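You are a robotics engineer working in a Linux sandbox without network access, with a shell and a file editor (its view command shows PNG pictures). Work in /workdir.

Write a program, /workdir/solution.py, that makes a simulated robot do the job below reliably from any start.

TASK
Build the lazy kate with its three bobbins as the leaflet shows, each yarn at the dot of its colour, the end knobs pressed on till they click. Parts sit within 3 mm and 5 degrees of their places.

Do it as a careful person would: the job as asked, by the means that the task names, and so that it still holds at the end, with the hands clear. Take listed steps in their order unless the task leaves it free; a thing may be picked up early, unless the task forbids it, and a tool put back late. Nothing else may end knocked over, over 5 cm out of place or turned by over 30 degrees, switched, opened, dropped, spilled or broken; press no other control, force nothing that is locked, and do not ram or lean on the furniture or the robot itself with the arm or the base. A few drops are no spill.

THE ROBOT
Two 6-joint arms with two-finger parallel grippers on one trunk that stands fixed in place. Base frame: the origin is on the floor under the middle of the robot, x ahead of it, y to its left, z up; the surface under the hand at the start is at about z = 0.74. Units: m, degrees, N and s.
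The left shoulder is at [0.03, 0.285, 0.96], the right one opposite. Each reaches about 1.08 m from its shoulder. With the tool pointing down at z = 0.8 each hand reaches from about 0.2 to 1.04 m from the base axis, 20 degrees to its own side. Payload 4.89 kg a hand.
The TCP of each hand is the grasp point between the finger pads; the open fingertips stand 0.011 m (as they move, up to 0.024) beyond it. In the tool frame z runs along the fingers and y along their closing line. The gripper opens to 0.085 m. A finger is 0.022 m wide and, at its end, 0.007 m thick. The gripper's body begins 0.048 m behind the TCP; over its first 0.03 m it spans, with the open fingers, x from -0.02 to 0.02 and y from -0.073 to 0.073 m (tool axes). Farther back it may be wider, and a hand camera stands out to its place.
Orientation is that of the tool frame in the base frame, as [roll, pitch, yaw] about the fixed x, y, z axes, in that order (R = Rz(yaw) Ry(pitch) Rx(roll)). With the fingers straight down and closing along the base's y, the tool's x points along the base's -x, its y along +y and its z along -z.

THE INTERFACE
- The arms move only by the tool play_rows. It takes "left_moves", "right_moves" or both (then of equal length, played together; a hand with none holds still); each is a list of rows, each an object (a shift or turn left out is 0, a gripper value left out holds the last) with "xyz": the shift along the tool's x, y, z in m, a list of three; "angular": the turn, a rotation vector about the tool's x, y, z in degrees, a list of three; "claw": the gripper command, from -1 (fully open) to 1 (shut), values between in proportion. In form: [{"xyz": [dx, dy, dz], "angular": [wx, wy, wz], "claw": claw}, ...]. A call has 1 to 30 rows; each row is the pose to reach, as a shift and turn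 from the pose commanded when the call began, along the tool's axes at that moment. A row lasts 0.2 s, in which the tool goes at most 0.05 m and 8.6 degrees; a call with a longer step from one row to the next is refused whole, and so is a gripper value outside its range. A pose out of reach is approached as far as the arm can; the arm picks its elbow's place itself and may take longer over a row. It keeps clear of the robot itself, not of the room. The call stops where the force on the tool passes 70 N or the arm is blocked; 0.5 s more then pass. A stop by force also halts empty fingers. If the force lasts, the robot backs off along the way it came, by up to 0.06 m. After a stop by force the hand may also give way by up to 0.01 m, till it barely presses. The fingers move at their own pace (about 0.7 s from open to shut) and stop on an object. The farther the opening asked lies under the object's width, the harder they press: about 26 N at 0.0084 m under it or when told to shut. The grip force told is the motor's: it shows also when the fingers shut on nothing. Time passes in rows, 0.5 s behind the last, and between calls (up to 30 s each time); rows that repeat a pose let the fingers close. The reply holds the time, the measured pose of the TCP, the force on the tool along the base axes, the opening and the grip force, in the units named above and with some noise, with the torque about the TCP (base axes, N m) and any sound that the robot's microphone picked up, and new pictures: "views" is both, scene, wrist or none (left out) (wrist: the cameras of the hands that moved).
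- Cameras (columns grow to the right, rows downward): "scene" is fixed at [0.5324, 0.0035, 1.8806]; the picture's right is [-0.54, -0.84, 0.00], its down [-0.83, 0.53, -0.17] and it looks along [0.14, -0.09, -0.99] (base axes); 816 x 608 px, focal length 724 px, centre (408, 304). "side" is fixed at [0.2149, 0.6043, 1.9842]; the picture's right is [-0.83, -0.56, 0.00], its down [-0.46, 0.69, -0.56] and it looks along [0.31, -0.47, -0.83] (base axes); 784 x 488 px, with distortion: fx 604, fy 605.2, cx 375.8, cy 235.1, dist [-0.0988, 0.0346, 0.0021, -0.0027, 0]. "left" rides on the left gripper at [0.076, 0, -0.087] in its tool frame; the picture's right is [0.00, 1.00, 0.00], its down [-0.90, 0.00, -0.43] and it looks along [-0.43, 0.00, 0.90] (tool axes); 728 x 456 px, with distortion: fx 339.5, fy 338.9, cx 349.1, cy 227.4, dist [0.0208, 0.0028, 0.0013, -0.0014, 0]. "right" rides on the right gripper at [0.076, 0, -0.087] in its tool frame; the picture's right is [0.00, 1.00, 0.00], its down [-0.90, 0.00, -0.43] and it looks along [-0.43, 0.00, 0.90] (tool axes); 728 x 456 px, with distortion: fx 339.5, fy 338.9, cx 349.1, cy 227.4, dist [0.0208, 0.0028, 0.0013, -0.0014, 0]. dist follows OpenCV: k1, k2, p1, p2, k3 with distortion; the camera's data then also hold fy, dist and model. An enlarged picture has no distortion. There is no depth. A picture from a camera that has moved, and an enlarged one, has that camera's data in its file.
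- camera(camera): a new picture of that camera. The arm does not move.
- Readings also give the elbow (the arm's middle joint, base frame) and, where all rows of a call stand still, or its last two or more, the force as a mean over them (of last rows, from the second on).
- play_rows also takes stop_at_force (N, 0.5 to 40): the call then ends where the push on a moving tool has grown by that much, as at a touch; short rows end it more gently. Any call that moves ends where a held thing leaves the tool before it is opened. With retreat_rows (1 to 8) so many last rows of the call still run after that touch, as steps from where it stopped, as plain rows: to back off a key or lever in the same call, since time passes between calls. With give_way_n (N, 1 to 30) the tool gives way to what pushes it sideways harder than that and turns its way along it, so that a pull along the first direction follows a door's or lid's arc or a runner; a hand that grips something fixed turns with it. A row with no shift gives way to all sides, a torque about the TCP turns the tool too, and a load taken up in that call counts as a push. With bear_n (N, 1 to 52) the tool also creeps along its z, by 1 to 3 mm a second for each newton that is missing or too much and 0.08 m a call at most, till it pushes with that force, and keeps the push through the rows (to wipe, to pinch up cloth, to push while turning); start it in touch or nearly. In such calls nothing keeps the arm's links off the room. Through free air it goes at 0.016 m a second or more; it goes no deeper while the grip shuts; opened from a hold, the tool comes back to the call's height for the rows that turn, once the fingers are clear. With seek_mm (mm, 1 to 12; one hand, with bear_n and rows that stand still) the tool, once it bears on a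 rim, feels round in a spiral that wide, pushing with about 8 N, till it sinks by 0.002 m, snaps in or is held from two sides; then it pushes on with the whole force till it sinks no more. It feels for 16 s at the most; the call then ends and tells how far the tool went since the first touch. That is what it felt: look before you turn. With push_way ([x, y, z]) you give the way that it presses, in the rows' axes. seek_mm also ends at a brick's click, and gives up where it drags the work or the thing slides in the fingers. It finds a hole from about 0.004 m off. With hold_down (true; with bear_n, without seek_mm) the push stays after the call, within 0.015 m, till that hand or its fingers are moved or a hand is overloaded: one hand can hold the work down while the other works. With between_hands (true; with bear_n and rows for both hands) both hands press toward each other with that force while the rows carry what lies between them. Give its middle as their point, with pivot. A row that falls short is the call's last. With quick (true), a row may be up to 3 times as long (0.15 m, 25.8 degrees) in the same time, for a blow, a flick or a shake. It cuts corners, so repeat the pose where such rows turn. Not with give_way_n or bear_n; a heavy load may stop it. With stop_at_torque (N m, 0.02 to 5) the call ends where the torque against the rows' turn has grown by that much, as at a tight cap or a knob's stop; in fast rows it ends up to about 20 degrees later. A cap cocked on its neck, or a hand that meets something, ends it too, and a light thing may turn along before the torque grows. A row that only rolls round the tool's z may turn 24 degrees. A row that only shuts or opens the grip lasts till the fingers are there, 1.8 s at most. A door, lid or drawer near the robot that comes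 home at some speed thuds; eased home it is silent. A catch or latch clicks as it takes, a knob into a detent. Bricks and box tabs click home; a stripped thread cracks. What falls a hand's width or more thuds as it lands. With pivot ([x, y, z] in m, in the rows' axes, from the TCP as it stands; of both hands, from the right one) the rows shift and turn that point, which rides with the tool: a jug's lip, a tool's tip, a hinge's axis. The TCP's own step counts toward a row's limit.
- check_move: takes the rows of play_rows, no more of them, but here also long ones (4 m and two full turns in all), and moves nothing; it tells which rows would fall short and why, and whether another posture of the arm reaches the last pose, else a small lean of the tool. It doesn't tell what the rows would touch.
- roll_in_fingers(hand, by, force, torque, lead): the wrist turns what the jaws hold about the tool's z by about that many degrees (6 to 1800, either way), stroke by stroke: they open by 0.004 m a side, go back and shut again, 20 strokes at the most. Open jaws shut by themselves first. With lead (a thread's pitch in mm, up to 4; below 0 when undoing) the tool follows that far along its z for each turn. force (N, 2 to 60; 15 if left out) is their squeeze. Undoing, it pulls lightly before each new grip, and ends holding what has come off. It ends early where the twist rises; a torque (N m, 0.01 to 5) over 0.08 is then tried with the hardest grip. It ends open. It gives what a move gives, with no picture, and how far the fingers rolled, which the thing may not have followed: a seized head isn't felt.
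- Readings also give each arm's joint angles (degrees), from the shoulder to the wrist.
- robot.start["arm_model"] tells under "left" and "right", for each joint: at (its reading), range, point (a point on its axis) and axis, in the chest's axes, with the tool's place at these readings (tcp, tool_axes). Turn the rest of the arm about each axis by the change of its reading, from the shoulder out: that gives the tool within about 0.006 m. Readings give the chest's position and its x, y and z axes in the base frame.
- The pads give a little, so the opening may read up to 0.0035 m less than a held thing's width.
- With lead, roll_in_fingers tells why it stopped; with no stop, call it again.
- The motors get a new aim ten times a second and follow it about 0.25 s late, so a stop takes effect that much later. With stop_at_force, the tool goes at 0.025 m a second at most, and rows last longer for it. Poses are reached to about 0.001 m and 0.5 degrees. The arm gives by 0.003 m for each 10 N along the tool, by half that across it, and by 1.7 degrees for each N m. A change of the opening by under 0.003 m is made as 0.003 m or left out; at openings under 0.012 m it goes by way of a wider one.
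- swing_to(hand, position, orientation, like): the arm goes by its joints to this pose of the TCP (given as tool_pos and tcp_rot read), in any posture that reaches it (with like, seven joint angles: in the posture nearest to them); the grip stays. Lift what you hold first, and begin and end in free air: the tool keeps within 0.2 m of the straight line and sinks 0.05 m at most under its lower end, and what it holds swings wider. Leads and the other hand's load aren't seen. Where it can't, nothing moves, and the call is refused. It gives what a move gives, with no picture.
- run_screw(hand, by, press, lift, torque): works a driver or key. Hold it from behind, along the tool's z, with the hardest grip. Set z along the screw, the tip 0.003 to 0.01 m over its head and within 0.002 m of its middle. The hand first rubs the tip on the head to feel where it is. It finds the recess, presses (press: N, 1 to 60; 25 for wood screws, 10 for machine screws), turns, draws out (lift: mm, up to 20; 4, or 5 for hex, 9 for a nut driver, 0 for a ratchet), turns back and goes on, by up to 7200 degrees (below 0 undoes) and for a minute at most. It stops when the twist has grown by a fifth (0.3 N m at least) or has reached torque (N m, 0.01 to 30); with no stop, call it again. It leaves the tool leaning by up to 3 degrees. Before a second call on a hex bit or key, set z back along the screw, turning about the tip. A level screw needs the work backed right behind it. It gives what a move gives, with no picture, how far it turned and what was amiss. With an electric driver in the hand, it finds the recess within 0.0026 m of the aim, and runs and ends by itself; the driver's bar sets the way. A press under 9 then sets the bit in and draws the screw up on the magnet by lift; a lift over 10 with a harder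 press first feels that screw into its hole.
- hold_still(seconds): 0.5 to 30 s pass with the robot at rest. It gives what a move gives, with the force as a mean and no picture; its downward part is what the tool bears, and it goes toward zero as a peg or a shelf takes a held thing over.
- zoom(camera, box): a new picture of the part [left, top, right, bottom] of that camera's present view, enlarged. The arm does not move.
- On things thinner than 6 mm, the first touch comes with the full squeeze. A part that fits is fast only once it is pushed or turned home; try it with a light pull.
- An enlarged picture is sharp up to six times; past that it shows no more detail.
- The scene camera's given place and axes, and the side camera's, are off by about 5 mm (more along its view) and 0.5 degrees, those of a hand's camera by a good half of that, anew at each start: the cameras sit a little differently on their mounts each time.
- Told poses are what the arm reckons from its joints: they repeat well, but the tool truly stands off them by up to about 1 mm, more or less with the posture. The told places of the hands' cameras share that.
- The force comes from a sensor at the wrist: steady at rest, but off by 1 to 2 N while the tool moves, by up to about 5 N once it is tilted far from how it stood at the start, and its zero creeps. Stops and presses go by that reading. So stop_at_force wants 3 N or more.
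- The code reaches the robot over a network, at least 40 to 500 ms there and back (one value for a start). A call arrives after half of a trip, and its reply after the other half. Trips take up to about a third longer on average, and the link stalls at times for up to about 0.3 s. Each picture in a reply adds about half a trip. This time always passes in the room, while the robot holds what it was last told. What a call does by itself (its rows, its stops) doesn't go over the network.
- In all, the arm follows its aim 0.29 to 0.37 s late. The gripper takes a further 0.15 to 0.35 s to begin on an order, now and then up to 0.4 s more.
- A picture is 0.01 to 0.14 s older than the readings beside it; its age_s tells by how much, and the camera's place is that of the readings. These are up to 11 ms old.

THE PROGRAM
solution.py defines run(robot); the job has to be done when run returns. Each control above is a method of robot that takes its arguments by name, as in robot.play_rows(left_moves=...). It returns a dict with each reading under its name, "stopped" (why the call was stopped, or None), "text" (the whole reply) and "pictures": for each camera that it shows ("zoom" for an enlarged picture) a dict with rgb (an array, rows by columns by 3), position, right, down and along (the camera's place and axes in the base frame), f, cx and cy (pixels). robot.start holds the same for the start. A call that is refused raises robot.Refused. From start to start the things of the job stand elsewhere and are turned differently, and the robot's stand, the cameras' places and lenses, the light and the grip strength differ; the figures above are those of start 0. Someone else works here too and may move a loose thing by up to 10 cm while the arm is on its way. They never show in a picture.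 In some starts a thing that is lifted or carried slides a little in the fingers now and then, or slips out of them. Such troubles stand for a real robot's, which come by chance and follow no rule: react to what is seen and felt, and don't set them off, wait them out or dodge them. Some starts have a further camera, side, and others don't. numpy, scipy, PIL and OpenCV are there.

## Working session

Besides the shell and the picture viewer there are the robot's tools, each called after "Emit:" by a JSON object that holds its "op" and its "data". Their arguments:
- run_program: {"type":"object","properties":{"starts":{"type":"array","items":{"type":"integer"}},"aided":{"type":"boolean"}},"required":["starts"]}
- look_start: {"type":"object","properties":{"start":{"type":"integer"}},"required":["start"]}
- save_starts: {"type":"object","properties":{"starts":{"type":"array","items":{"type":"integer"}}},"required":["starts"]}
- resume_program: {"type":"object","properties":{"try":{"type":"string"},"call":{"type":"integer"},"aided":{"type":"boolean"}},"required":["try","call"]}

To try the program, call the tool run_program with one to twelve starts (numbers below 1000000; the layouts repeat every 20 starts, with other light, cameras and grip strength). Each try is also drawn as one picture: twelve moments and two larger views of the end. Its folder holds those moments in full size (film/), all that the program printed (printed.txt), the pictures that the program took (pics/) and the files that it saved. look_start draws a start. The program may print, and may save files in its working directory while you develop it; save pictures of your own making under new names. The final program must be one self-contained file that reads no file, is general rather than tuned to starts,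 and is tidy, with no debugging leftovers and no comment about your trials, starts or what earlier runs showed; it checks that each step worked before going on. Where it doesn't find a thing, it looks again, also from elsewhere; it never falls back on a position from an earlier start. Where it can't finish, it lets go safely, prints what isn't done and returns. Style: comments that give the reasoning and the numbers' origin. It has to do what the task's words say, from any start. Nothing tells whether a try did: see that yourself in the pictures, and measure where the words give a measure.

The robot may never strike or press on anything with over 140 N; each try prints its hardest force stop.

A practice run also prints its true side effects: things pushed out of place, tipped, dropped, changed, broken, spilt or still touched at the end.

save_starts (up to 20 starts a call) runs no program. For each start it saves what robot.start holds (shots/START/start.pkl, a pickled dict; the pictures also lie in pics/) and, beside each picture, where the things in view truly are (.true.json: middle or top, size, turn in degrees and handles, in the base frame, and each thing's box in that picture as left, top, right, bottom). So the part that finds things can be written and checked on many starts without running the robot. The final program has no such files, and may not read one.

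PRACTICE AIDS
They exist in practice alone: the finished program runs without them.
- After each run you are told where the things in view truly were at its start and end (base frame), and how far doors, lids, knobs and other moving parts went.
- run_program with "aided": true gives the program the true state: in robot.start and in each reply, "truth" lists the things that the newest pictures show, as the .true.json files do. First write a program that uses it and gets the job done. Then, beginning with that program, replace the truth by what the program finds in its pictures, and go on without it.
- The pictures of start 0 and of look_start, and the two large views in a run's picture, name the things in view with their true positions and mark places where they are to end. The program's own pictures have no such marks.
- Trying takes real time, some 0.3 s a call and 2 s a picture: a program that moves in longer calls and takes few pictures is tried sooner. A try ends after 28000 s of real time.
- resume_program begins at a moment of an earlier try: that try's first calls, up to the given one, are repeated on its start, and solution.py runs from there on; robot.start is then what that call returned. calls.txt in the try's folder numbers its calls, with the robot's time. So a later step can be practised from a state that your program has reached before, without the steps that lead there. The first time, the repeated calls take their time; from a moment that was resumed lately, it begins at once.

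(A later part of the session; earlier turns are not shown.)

```bash
cd /workdir && cat src/a_head.py src/b_shapes.py; cat mont.py; cat src/z_log.py
```

```text
import copy
import functools
import itertools

import cv2
import numpy as np
from scipy.optimize import least_squares
from scipy.spatial.transform import Rotation

MM = 0.001
UP = np.array([0.0, 0.0, 1.0])


class Setback(Exception):
    """A step went otherwise than planned. The job then looks round and tries again."""


# ---------------------------------------------------------------- geometry

def unit(v):
    v = np.asarray(v, float)
    return v / np.maximum(np.linalg.norm(v, axis=-1, keepdims=True), 1e-12)


def turn(axis, degrees):
    return Rotation.from_rotvec(unit(axis) * np.radians(degrees)).as_matrix()


def angle_between(a, b):
    return float(np.degrees(np.arccos(np.clip(unit(a) @ unit(b), -1, 1))))


def heading(v):
    return float(np.degrees(np.arctan2(v[1], v[0])))


def half_turn(degrees):
    """The same line's heading between -90 and 90."""
    return (degrees + 90) % 180 - 90


def swing(a, b):
    """The smallest rotation that takes direction a to direction b."""
    axis = np.cross(a, b)
    if np.linalg.norm(axis) < 1e-9:
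        axis = np.cross(a, [0.6, 0.8, 0.1])
    return turn(axis, angle_between(a, b))


def crossing(starts, throughs):
    """The point nearest to the lines that lead from each start through a second point."""
    ways = unit(np.subtract(throughs, starts))
    across = np.eye(3) - ways[:, :, None] * ways[:, None]
    return np.linalg.solve(across.sum(axis=0), np.einsum("nij,nj->i", across, starts))


class Pose:
    """A rigid placement: pose(points) maps the thing's own axes to the outer frame."""

    def __init__(self, p=(0, 0, 0), R=None):
        self.p = np.array(p, float)
        self.R = np.eye(3) if R is None else np.array(R, float)

    def __call__(self, points):
        return np.asarray(points, float) @ self.R.T + self.p

    def __mul__(self, other):
        return Pose(self(other.p), self.R @ other.R)

    def inverse(self):
        return Pose(-self.p @ self.R, self.R.T)

    def shifted(self, by):
        return Pose(self.p + by, self.R)

    def raised(self, by):
        return self.shifted(UP * by)

    def nudged(self, six):
        """Shifted and turned (radians, about its own origin) along the outer axes."""
        return Pose(self.p + six[:3], Rotation.from_rotvec(six[3:]).as_matrix() @ self.R)

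    def offset_to(self, other):
        """The six numbers that nudge this pose into the other."""
        return np.r_[other.p - self.p, Rotation.from_matrix(other.R @ self.R.T).as_rotvec()]

    @property
    def axis(self):
        return self.R[:, 2]


# ------------------------------------------------------------------ shapes
# A shape's origin is the middle of its top face and its z points up. All sizes
# are in mm, as measured in enlarged pictures of the parts.

def circle(radius, z, centre=(0, 0), count=48):
    """Points, tangents and outward directions round a level circle."""
    a = np.linspace(0, 2 * np.pi, count, endpoint=False)
    out = np.stack([np.cos(a), np.sin(a), 0 * a], 1)
    return radius * out + [centre[0], centre[1], z], np.cross(UP, out), out


def segment(a, b, spacing=4 * MM):
    count = max(2, int(np.linalg.norm(b - a) / spacing))
    along = (np.arange(count)[:, None] + 0.5) / count
    return a + along * (b - a), np.tile(unit(b - a), (count, 1))


def joined(curves):
    return np.concatenate([c[0] for c in curves]), np.concatenate([c[1] for c in curves])


class Turned:
    """A round part, given by its (radius, height) profile from the top's middle outward and down."""

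    def __init__(self, *profile, faint=(), smooth=(), sunk=()):
        self.sunk = sunk        # corners of the profile that the rim hides in a view from the side
        self.faint = faint      # corners that only a close look tells from their neighbours
        self.smooth = smooth    # rounded corners, which show only against what lies behind them
        self.profile = np.array(profile, float) * MM
        self.squash = np.ones(3)
        self.radius = self.profile[:, 0].max()
        self.height = -self.profile[:, 1].min()
        self.width = 2 * self.radius
        self.half = np.array([self.radius, self.radius, self.height / 2])
        self.middle = -self.half[2] * UP
        self.hull = np.concatenate([circle(r, z, count=16)[0] for r, z in self.profile])

    def outline(self, eye, fine):
        """Points and tangents of the edges that show from eye (in the part's own axes)."""
        steps = np.diff(self.profile, axis=0)
        normals = unit(np.stack([-steps[:, 1], steps[:, 0]], 1))
        curves = []
        for i, (r, z) in enumerate(self.profile):
            end_on = unit(eye - z * UP)[2] * np.sign(z - self.middle[2]) > 0.35
            if r > 0 and (fine or i not in self.faint) and (end_on or i not in self.sunk):
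                points, tangents, out = circle(r, z, count=int(np.clip(r / MM * 4, 16, 64)))
                facing = [np.sum((nr * out + nz * UP) * (eye - points), 1) > 0 for nr, nz in normals[max(i - 1, 0):i + 1]]
                shown = facing[0] ^ facing[-1] if i in self.smooth else facing[0] | facing[-1]
                curves.append((points[shown], tangents[shown]))
        for (r0, z0), (r1, z1), (nr, nz) in zip(self.profile, self.profile[1:], normals):
            # A wall's silhouette is where the line of sight grazes it.
            if nr > 0.5 and z0 - z1 > 2 * MM:
                cosine = (r0 + (z0 - eye[2]) * nz / nr) / max(np.hypot(*eye[:2]), 1e-6)
                for side in (-1, 1) if abs(cosine) < 1 else ():
                    a = np.arctan2(eye[1], eye[0]) + side * np.arccos(cosine)
                    out = np.array([np.cos(a), np.sin(a), 0])
                    curves.append(segment(r0 * out + z0 * UP, r1 * out + z1 * UP, max(2 * MM, (z0 - z1) / 20)))
        return [part * self.squash for part in joined(curves)]

    def squashed(self, *by):
        other = copy.copy(self)
        other.squash = np.array(by, float)
        return other

    def distance(self, points):
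        """Signed distance to the enclosing cylinder."""
        return outside([np.hypot(points[..., 0], points[..., 1]) - self.radius,
                        abs(points[..., 2] + self.height / 2) - self.height / 2])


class Board:
    """A box with circles (x, y, radius, z) marked on or bored into its top face."""

    def __init__(self, size, circles=(), middle_y=0, bevel=0):
        self.corner = (np.array(size, float) - bevel) * MM / 2      # an edge shows along the middle of its bevel
        self.half = np.array(size, float) * MM / 2
        self.middle = np.array([0, middle_y * MM, -self.half[2]])
        self.circles = np.array(circles, float).reshape(-1, 4) * MM
        self.width, self.height = 2 * self.half[1:]
        self.hull = self.middle + self.half * list(itertools.product((-1, 1), repeat=3))

    def outline(self, eye, fine):
        curves = []
        if eye[2] > 0:
            curves += [circle(r, z, (x, y), 24) for x, y, r, z in self.circles]
        for i, j in ((0, 1), (0, 2), (1, 2)):
            for si, sj in itertools.product((-1, 1), repeat=2):
                if max(si * (eye - self.middle)[i] - self.half[i], sj * (eye - self.middle)[j] - self.half[j]) > 0:
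                    at, along = np.zeros(3), np.zeros(3)
                    at[[i, j]] = si * self.corner[i], sj * self.corner[j]
                    along[3 - i - j] = self.corner[3 - i - j]
                    curves.append(segment(self.middle + at - along, self.middle + at + along, 8 * MM))
        return joined(curves)

    def distance(self, points):
        return outside(np.moveaxis(abs(points - self.middle) - self.half, -1, 0))


def outside(gaps):
    gaps = np.asarray(gaps)
    return np.linalg.norm(np.maximum(gaps, 0), axis=0) + np.minimum(gaps.max(axis=0), 0)


def two_ended(height, *profile, **corners):
    """A round part that is the same either way up, from the upper half of its profile."""
    last = 2 * len(profile) - 1
    return Turned(*profile, *[(r, -height - z) for r, z in reversed(profile)],
                  **{kind: which + tuple(last - i for i in which) for kind, which in corners.items()})


def ring(radius, height):
    """A disc with 0.8 mm chamfers, whose 8.6 mm bore has a 1 mm lead-in."""
    return two_ended(height, (4.3, -1), (5.3, 0), (radius - 0.8, 0), (radius, -0.8), faint=(1, 2), sunk=(0,))


def rod_top(length):
    """So much (m) of a rod from its thin end down."""
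    shaft = [(3, -25), (4, -25.5), (4, -length / MM)] if length > 26 * MM else [(3, -length / MM)]
    return Turned((0, 0), (1.8, 0), (3, -3), *shaft)


PLACES = np.array([[-95, 0, 0], [0, 0, 0], [95, 0, 0]]) * MM     # the base's holes, 6 mm off its centre line
DOTS = PLACES + [0, -42.1 * MM, 0]
SOCKETS = np.array([[-35, 75, 0], [20, 75, 0], [75, 75, 0]]) * MM    # where the thick tray holds the rods
HOLE_DEPTH = 21 * MM
SOCKET_DEPTH = 22 * MM

BASE = Board((290, 100, 32), [c for x in (-95, 0, 95) for c in ((x, 0, 4.15, -1), (x, -42.1, 9, 0.1))], -6, 0.8)
BAR = Board((240, 26, 12), [(x, 0, 3.3, 0) for x in (-95, 0, 95)], bevel=0.8)
THICK_TRAY = Board((270, 220, 28), bevel=0.8)
THIN_TRAY = Board((260, 260, 12), bevel=0.8)
TABLE = Board((2000, 3000, 40))       # more than the hands reach
LEAFLET = Board((420, 300, 4))
LEAFLET_LEAN = 60
ROD = Turned((0, 0), (1.8, 0), (3, -3), (3, -25), (4, -25.5), (4, -151), (3, -152), (0, -152))
ROD_HEAD = Turned((0, 0), (1.8, 0), (3, -3), (3, -6), smooth=(2, 3))
ROD_FOOT = Turned((4, -147), (4, -151), (3, -152), smooth=(0, 1, 2))
WASHER = ring(15, 9)
WHORL = ring(28, 14)
FLANGE = ring(28, 10)
CORE = two_ended(70, (3.8, 0), (5.25, 0), (6.25, -2.4), (16.8, -1.5), (19, -0.8), (21.2, -3),
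                 faint=(1,), smooth=(4, 5), sunk=(0, 1, 2, 3))
KNOB = Turned((0, 0), (9, -1.8), (11.5, -6.8), (11.5, -18.9), (7.9, -22), (4.2, -22), (3, -21), smooth=(2,), sunk=(5, 6))
DISCS = WASHER, WHORL, FLANGE

YARNS = ("red", "yellow", "blue")
PARTS = {"rod": ROD, "washer": WASHER, "whorl": WHORL, "flange": FLANGE, "bar": BAR, "knob": KNOB,
         **{yarn + " core": CORE for yarn in YARNS}}
SHAPES = {"table": TABLE, "base": BASE, "thick tray": THICK_TRAY, "thin tray": THIN_TRAY, "leaflet": LEAFLET, **PARTS}


class Thing:
    def __init__(self, name, pose, score=1.0):
        self.name, self.pose, self.score = name, pose, score
        self.kind = name.split()[-1]
        self.shape = SHAPES[name]
        self.middle = pose(self.shape.middle)
        self.hull = pose(self.shape.hull)
        self.lies = angle_between(pose.axis, UP) > 60 and self.shape not in DISCS

    def distance(self, points):
        return self.shape.distance(self.pose.inverse()(points))
import sys,cv2,numpy as np
def mont(files,out,cols,scale=1.0,labels=None):
    ims=[cv2.imread(f) if isinstance(f,str) else f for f in files]
    ims=[cv2.resize(i,None,fx=scale,fy=scale,interpolation=cv2.INTER_AREA if scale<1 else cv2.INTER_CUBIC) for i in ims]
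    h=max(i.shape[0] for i in ims);w=max(i.shape[1] for i in ims)
    rows=(len(ims)+cols-1)//cols
    M=np.zeros((h*rows,w*cols,3),np.uint8)
    for k,i in enumerate(ims):
        r,c=divmod(k,cols);M[r*h:r*h+i.shape[0],c*w:c*w+i.shape[1]]=i
        l=labels[k] if labels else (files[k][-28:] if isinstance(files[k],str) else str(k))
        cv2.putText(M,str(l),(c*w+4,r*h+14),0,0.45,(0,255,0),1)
    cv2.imwrite(out,M)
if __name__=='__main__':
    mont(sys.argv[4:],sys.argv[1],int(sys.argv[2]),float(sys.argv[3]))
import sys,time,traceback
np.set_printoptions(precision=4,suppress=True,linewidth=200)
_F=open('log.txt','w')
def LOG(*a): print(*a,file=_F,flush=True)
_move=Hand.move
def move(h,*t,**o):
    try: return _move(h,*t,**o)
    finally:
        r=h.reply;extra=[l for l in r['text'].split('\n') if not l.startswith(('left','right','chest','time'))]
        LOG('  ',h.side[0],r['time'],sys._getframe(1).f_code.co_name,np.round(t[-1].p,4),'e',np.round((h.pose.p-t[-1].p)*1000,1),np.degrees(t[-1].offset_to(h.pose)[3:]).round(1),'F',r[h.side+'_force'],'w',h.opening,{k:v for k,v in o.items() if k!='step'} or '',[e[:160] for e in extra] or '')
Hand.move=move
_fit=fit
def fit(views,shape,poses,shifts,step,doubt):
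    t0=time.process_time();poses=list(poses);p,s=_fit(views,shape,poses,shifts,step,doubt);g=poses[len(poses)//2]
    if sys._getframe(1).f_code.co_name!='fitted' or sys._getframe(1).f_locals['odds']>0.88: LOG('    fit',sys._getframe(1).f_code.co_name,f'{s:.2f}',p.p,'d',((p.p-g.p)*1000).round(1),'lean',np.degrees(p.axis[:2]).round(1),f'n{len(poses)} {time.process_time()-t0:.1f}s')
    return p,s
def _wrap(name,after=None):
    f=getattr(Job,name)
    def g(self,*a):
        if not after: LOG('==',name,[x for x in a if isinstance(x,(str,int))])
        try: r=f(self,*a)
        except Setback as e: LOG('!!',name,e);raise
        except Exception: LOG('!!',name,traceback.format_exc());raise
        if after: LOG('   ',name,after(self,r,*a))
        return r
    setattr(Job,name,g)
def _things(s,*a): return ' | '.join(f"{t.name} {t.middle.round(3)} {t.score:.2f}{' L' if t.lies else ''}" for t in s.table.things())
for n in('add','press','put_down','hand_over'):_wrap(n)
_wrap('prepare',lambda s,r:(s.yarns,s.table.level,_things(s)));_wrap('look_round',lambda s,r,*a:_things(s))
_wrap('calibrate',lambda s,r,h:(h.mount.p*1000,Rotation.from_matrix(h.mount.R).as_rotvec(degrees=True),s.table.base.p,heading(s.table.base.R[:,0])))
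_wrap('options',lambda s,r,h,t,p:f'{h.side} yaw {heading(-r[0][2].R[:,0]):.0f} lean {angle_between(r[0][2].axis,-UP):.0f} rating {r[0][0]:.1f} gap {r[0][1]*1000:.1f}')
_wrap('gauge',lambda s,r,h:f'{(h.load.pose.p*1000).round(1)} {np.degrees(h.load.pose.axis[:2]).round(1)} yaw {heading(h.load.pose.R[:,0]):.1f}')
_wrap('gauge_rod',lambda s,r,h:f'{(h.load.pose.p*1000).round(1)}')
_wrap('pick',lambda s,h,n,p:f'{(h.load.pose.p*1000).round(1)} {np.degrees(h.load.pose.axis[:2]).round(1)}')
_wrap('lower',lambda s,r,h,e,d,*a:f'depth {(e.p[2]-h.pose.p[2])*1000:.1f} of {d*1000:.1f} off {((e(h.load.foot)-h.pose(h.load.foot))[:2]*1000).round(1)}')
import pickle
_LOOKS=[]
_look=Hand.look
class _Spy:
    def __init__(s,r):
        s._r=r;s.truth=None;s.n=0
        if 'left' not in r.start.get('pictures',{}) or 'right' not in r.start['pictures']:
            P={k:r.camera(camera=k)['pictures'][k] for k in('left','right')};s.start={**r.hold_still(seconds=0.5),'pictures':P}
    def __getattr__(s,k):
        v=getattr(s._r,k)
        if k in('start','Refused') or not callable(v): return v
        def f(**a):
            s.n+=1;r=v(**a)
            if k in('zoom','camera'): s.truth=r.get('truth');s.pic={q:w for q,w in list(r['pictures'].values())[0].items() if q!='rgb'}
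            return r
        return f
def look(h,*a,**k):
    v=_look(h,*a,**k);who=sys._getframe(1).f_code.co_name
    _LOOKS.append(dict(who=who,n=h.robot.n,side=h.side,pose=(h.pose.p,h.pose.R),opening=h.opening,mount=(h.mount.p,h.mount.R),pic=h.robot.pic,truth=h.robot.truth,load=h.load and (h.load.name,h.load.pose.p,h.load.pose.R)))
    LOG('    look',who,'call',h.robot.n)
    T=h.robot.truth
    if T and who.startswith('gauge'):
        T=T['things'] if isinstance(T,dict) else T;m=h.carried().middle
        for t in T:
            if np.linalg.norm(np.array(t['centre'])-m)<0.04: LOG('    TRUTH',t['name'],'d',((np.array(t['centre'])-m)@h.pose.R*1000).round(1),'tilt',t.get('tilt'))
    return v
Hand.look=look
_run=run
def run(robot):
    try: _run(_Spy(robot))
    except Exception: LOG(traceback.format_exc());raise
    finally:
FAVOURED_YAWS=FAVOURED_YAWS[:6]

_burden=Hand.burden
def burden(h):
    r=_burden(h);LOG('    burden',r);return r
Hand.burden=burden
_wrap('locate',lambda s,r,*a:f'{r.name} {r.middle} axis {r.pose.axis.round(2)}')
_wrap('locate_lying_rod',lambda s,r,*a:f'{r.name} {r.middle} axis {r.pose.axis.round(2)}')
_streak=streak
def streak(v,r):
    e,t=_streak(v,r);LOG('    streak',e.round(4).tolist(),np.round(t,2));return e,t
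_wrap('gauge_foot',lambda s,r,h,w:f'{(h.load.pose.p*1000).round(1)} foot {(h.load.foot*1000).round(1)}')
```

```bash
cd /workdir && ls runs/033_start256/pics | awk -F_ '$1>=355 && $1<=385' | grep png; python mont.py m.png 3 0.75 $(ls runs/033_start256/pics/3[6-7]*.png | tail -6)
```

```text
359_zoom.png
362_zoom.png
365_zoom.png
373_scene.png
375_zoom.png
377_zoom.png
380_zoom.png
383_zoom.png
```

View /workdir/m.png

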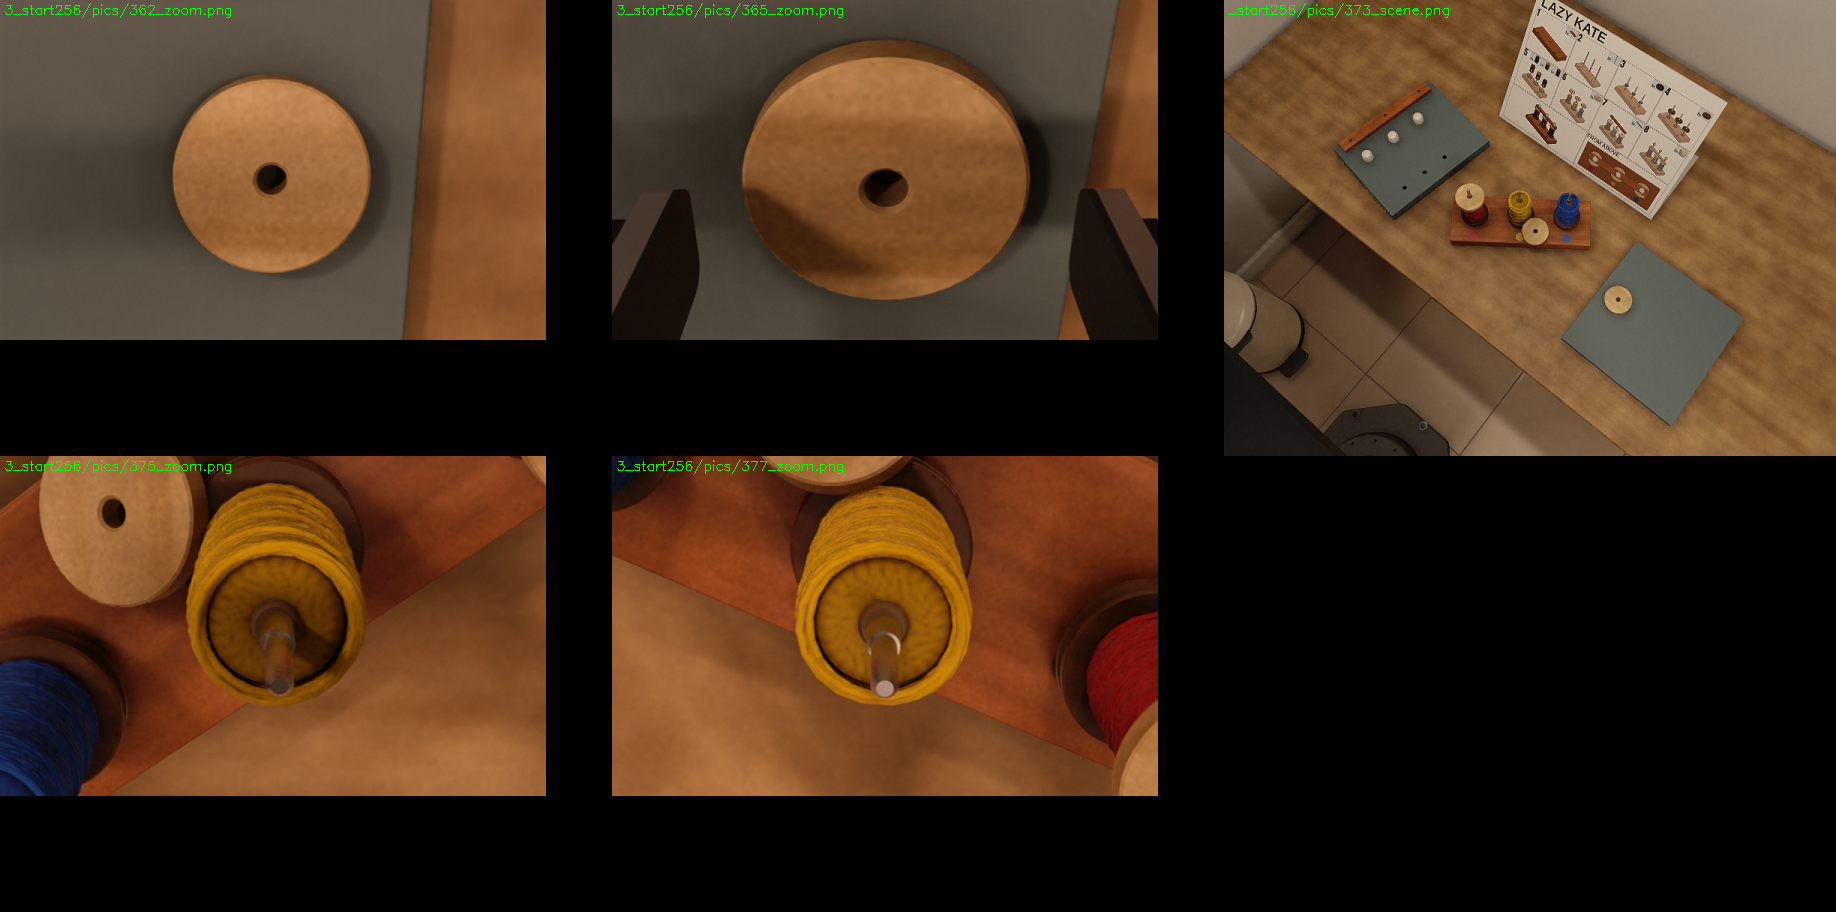

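```bash
cd /workdir && grep -n "69[0-9]\.\|70[0-9]\." runs/033_start256/calls.txt | head -20 | cut -c1-150; python mont.py m.png 3 0.75 $(ls runs/033_start256/pics/4[0-3]*.png | sed -n '1,12p')
```

```text
369:369 690.7 s check_move
370:370 691.9 s play_rows
371:371 694.4 s play_rows
372:372 696.5 s play_rows
373:373 699.9 s play_rows
374:374 700.0 s zoom
375:375 700.6 s zoom
376:376 702.2 s play_rows
377:377 707.5 s play_rows
378:378 709.9 s play_rows
379:379 709.9 s zoom
```

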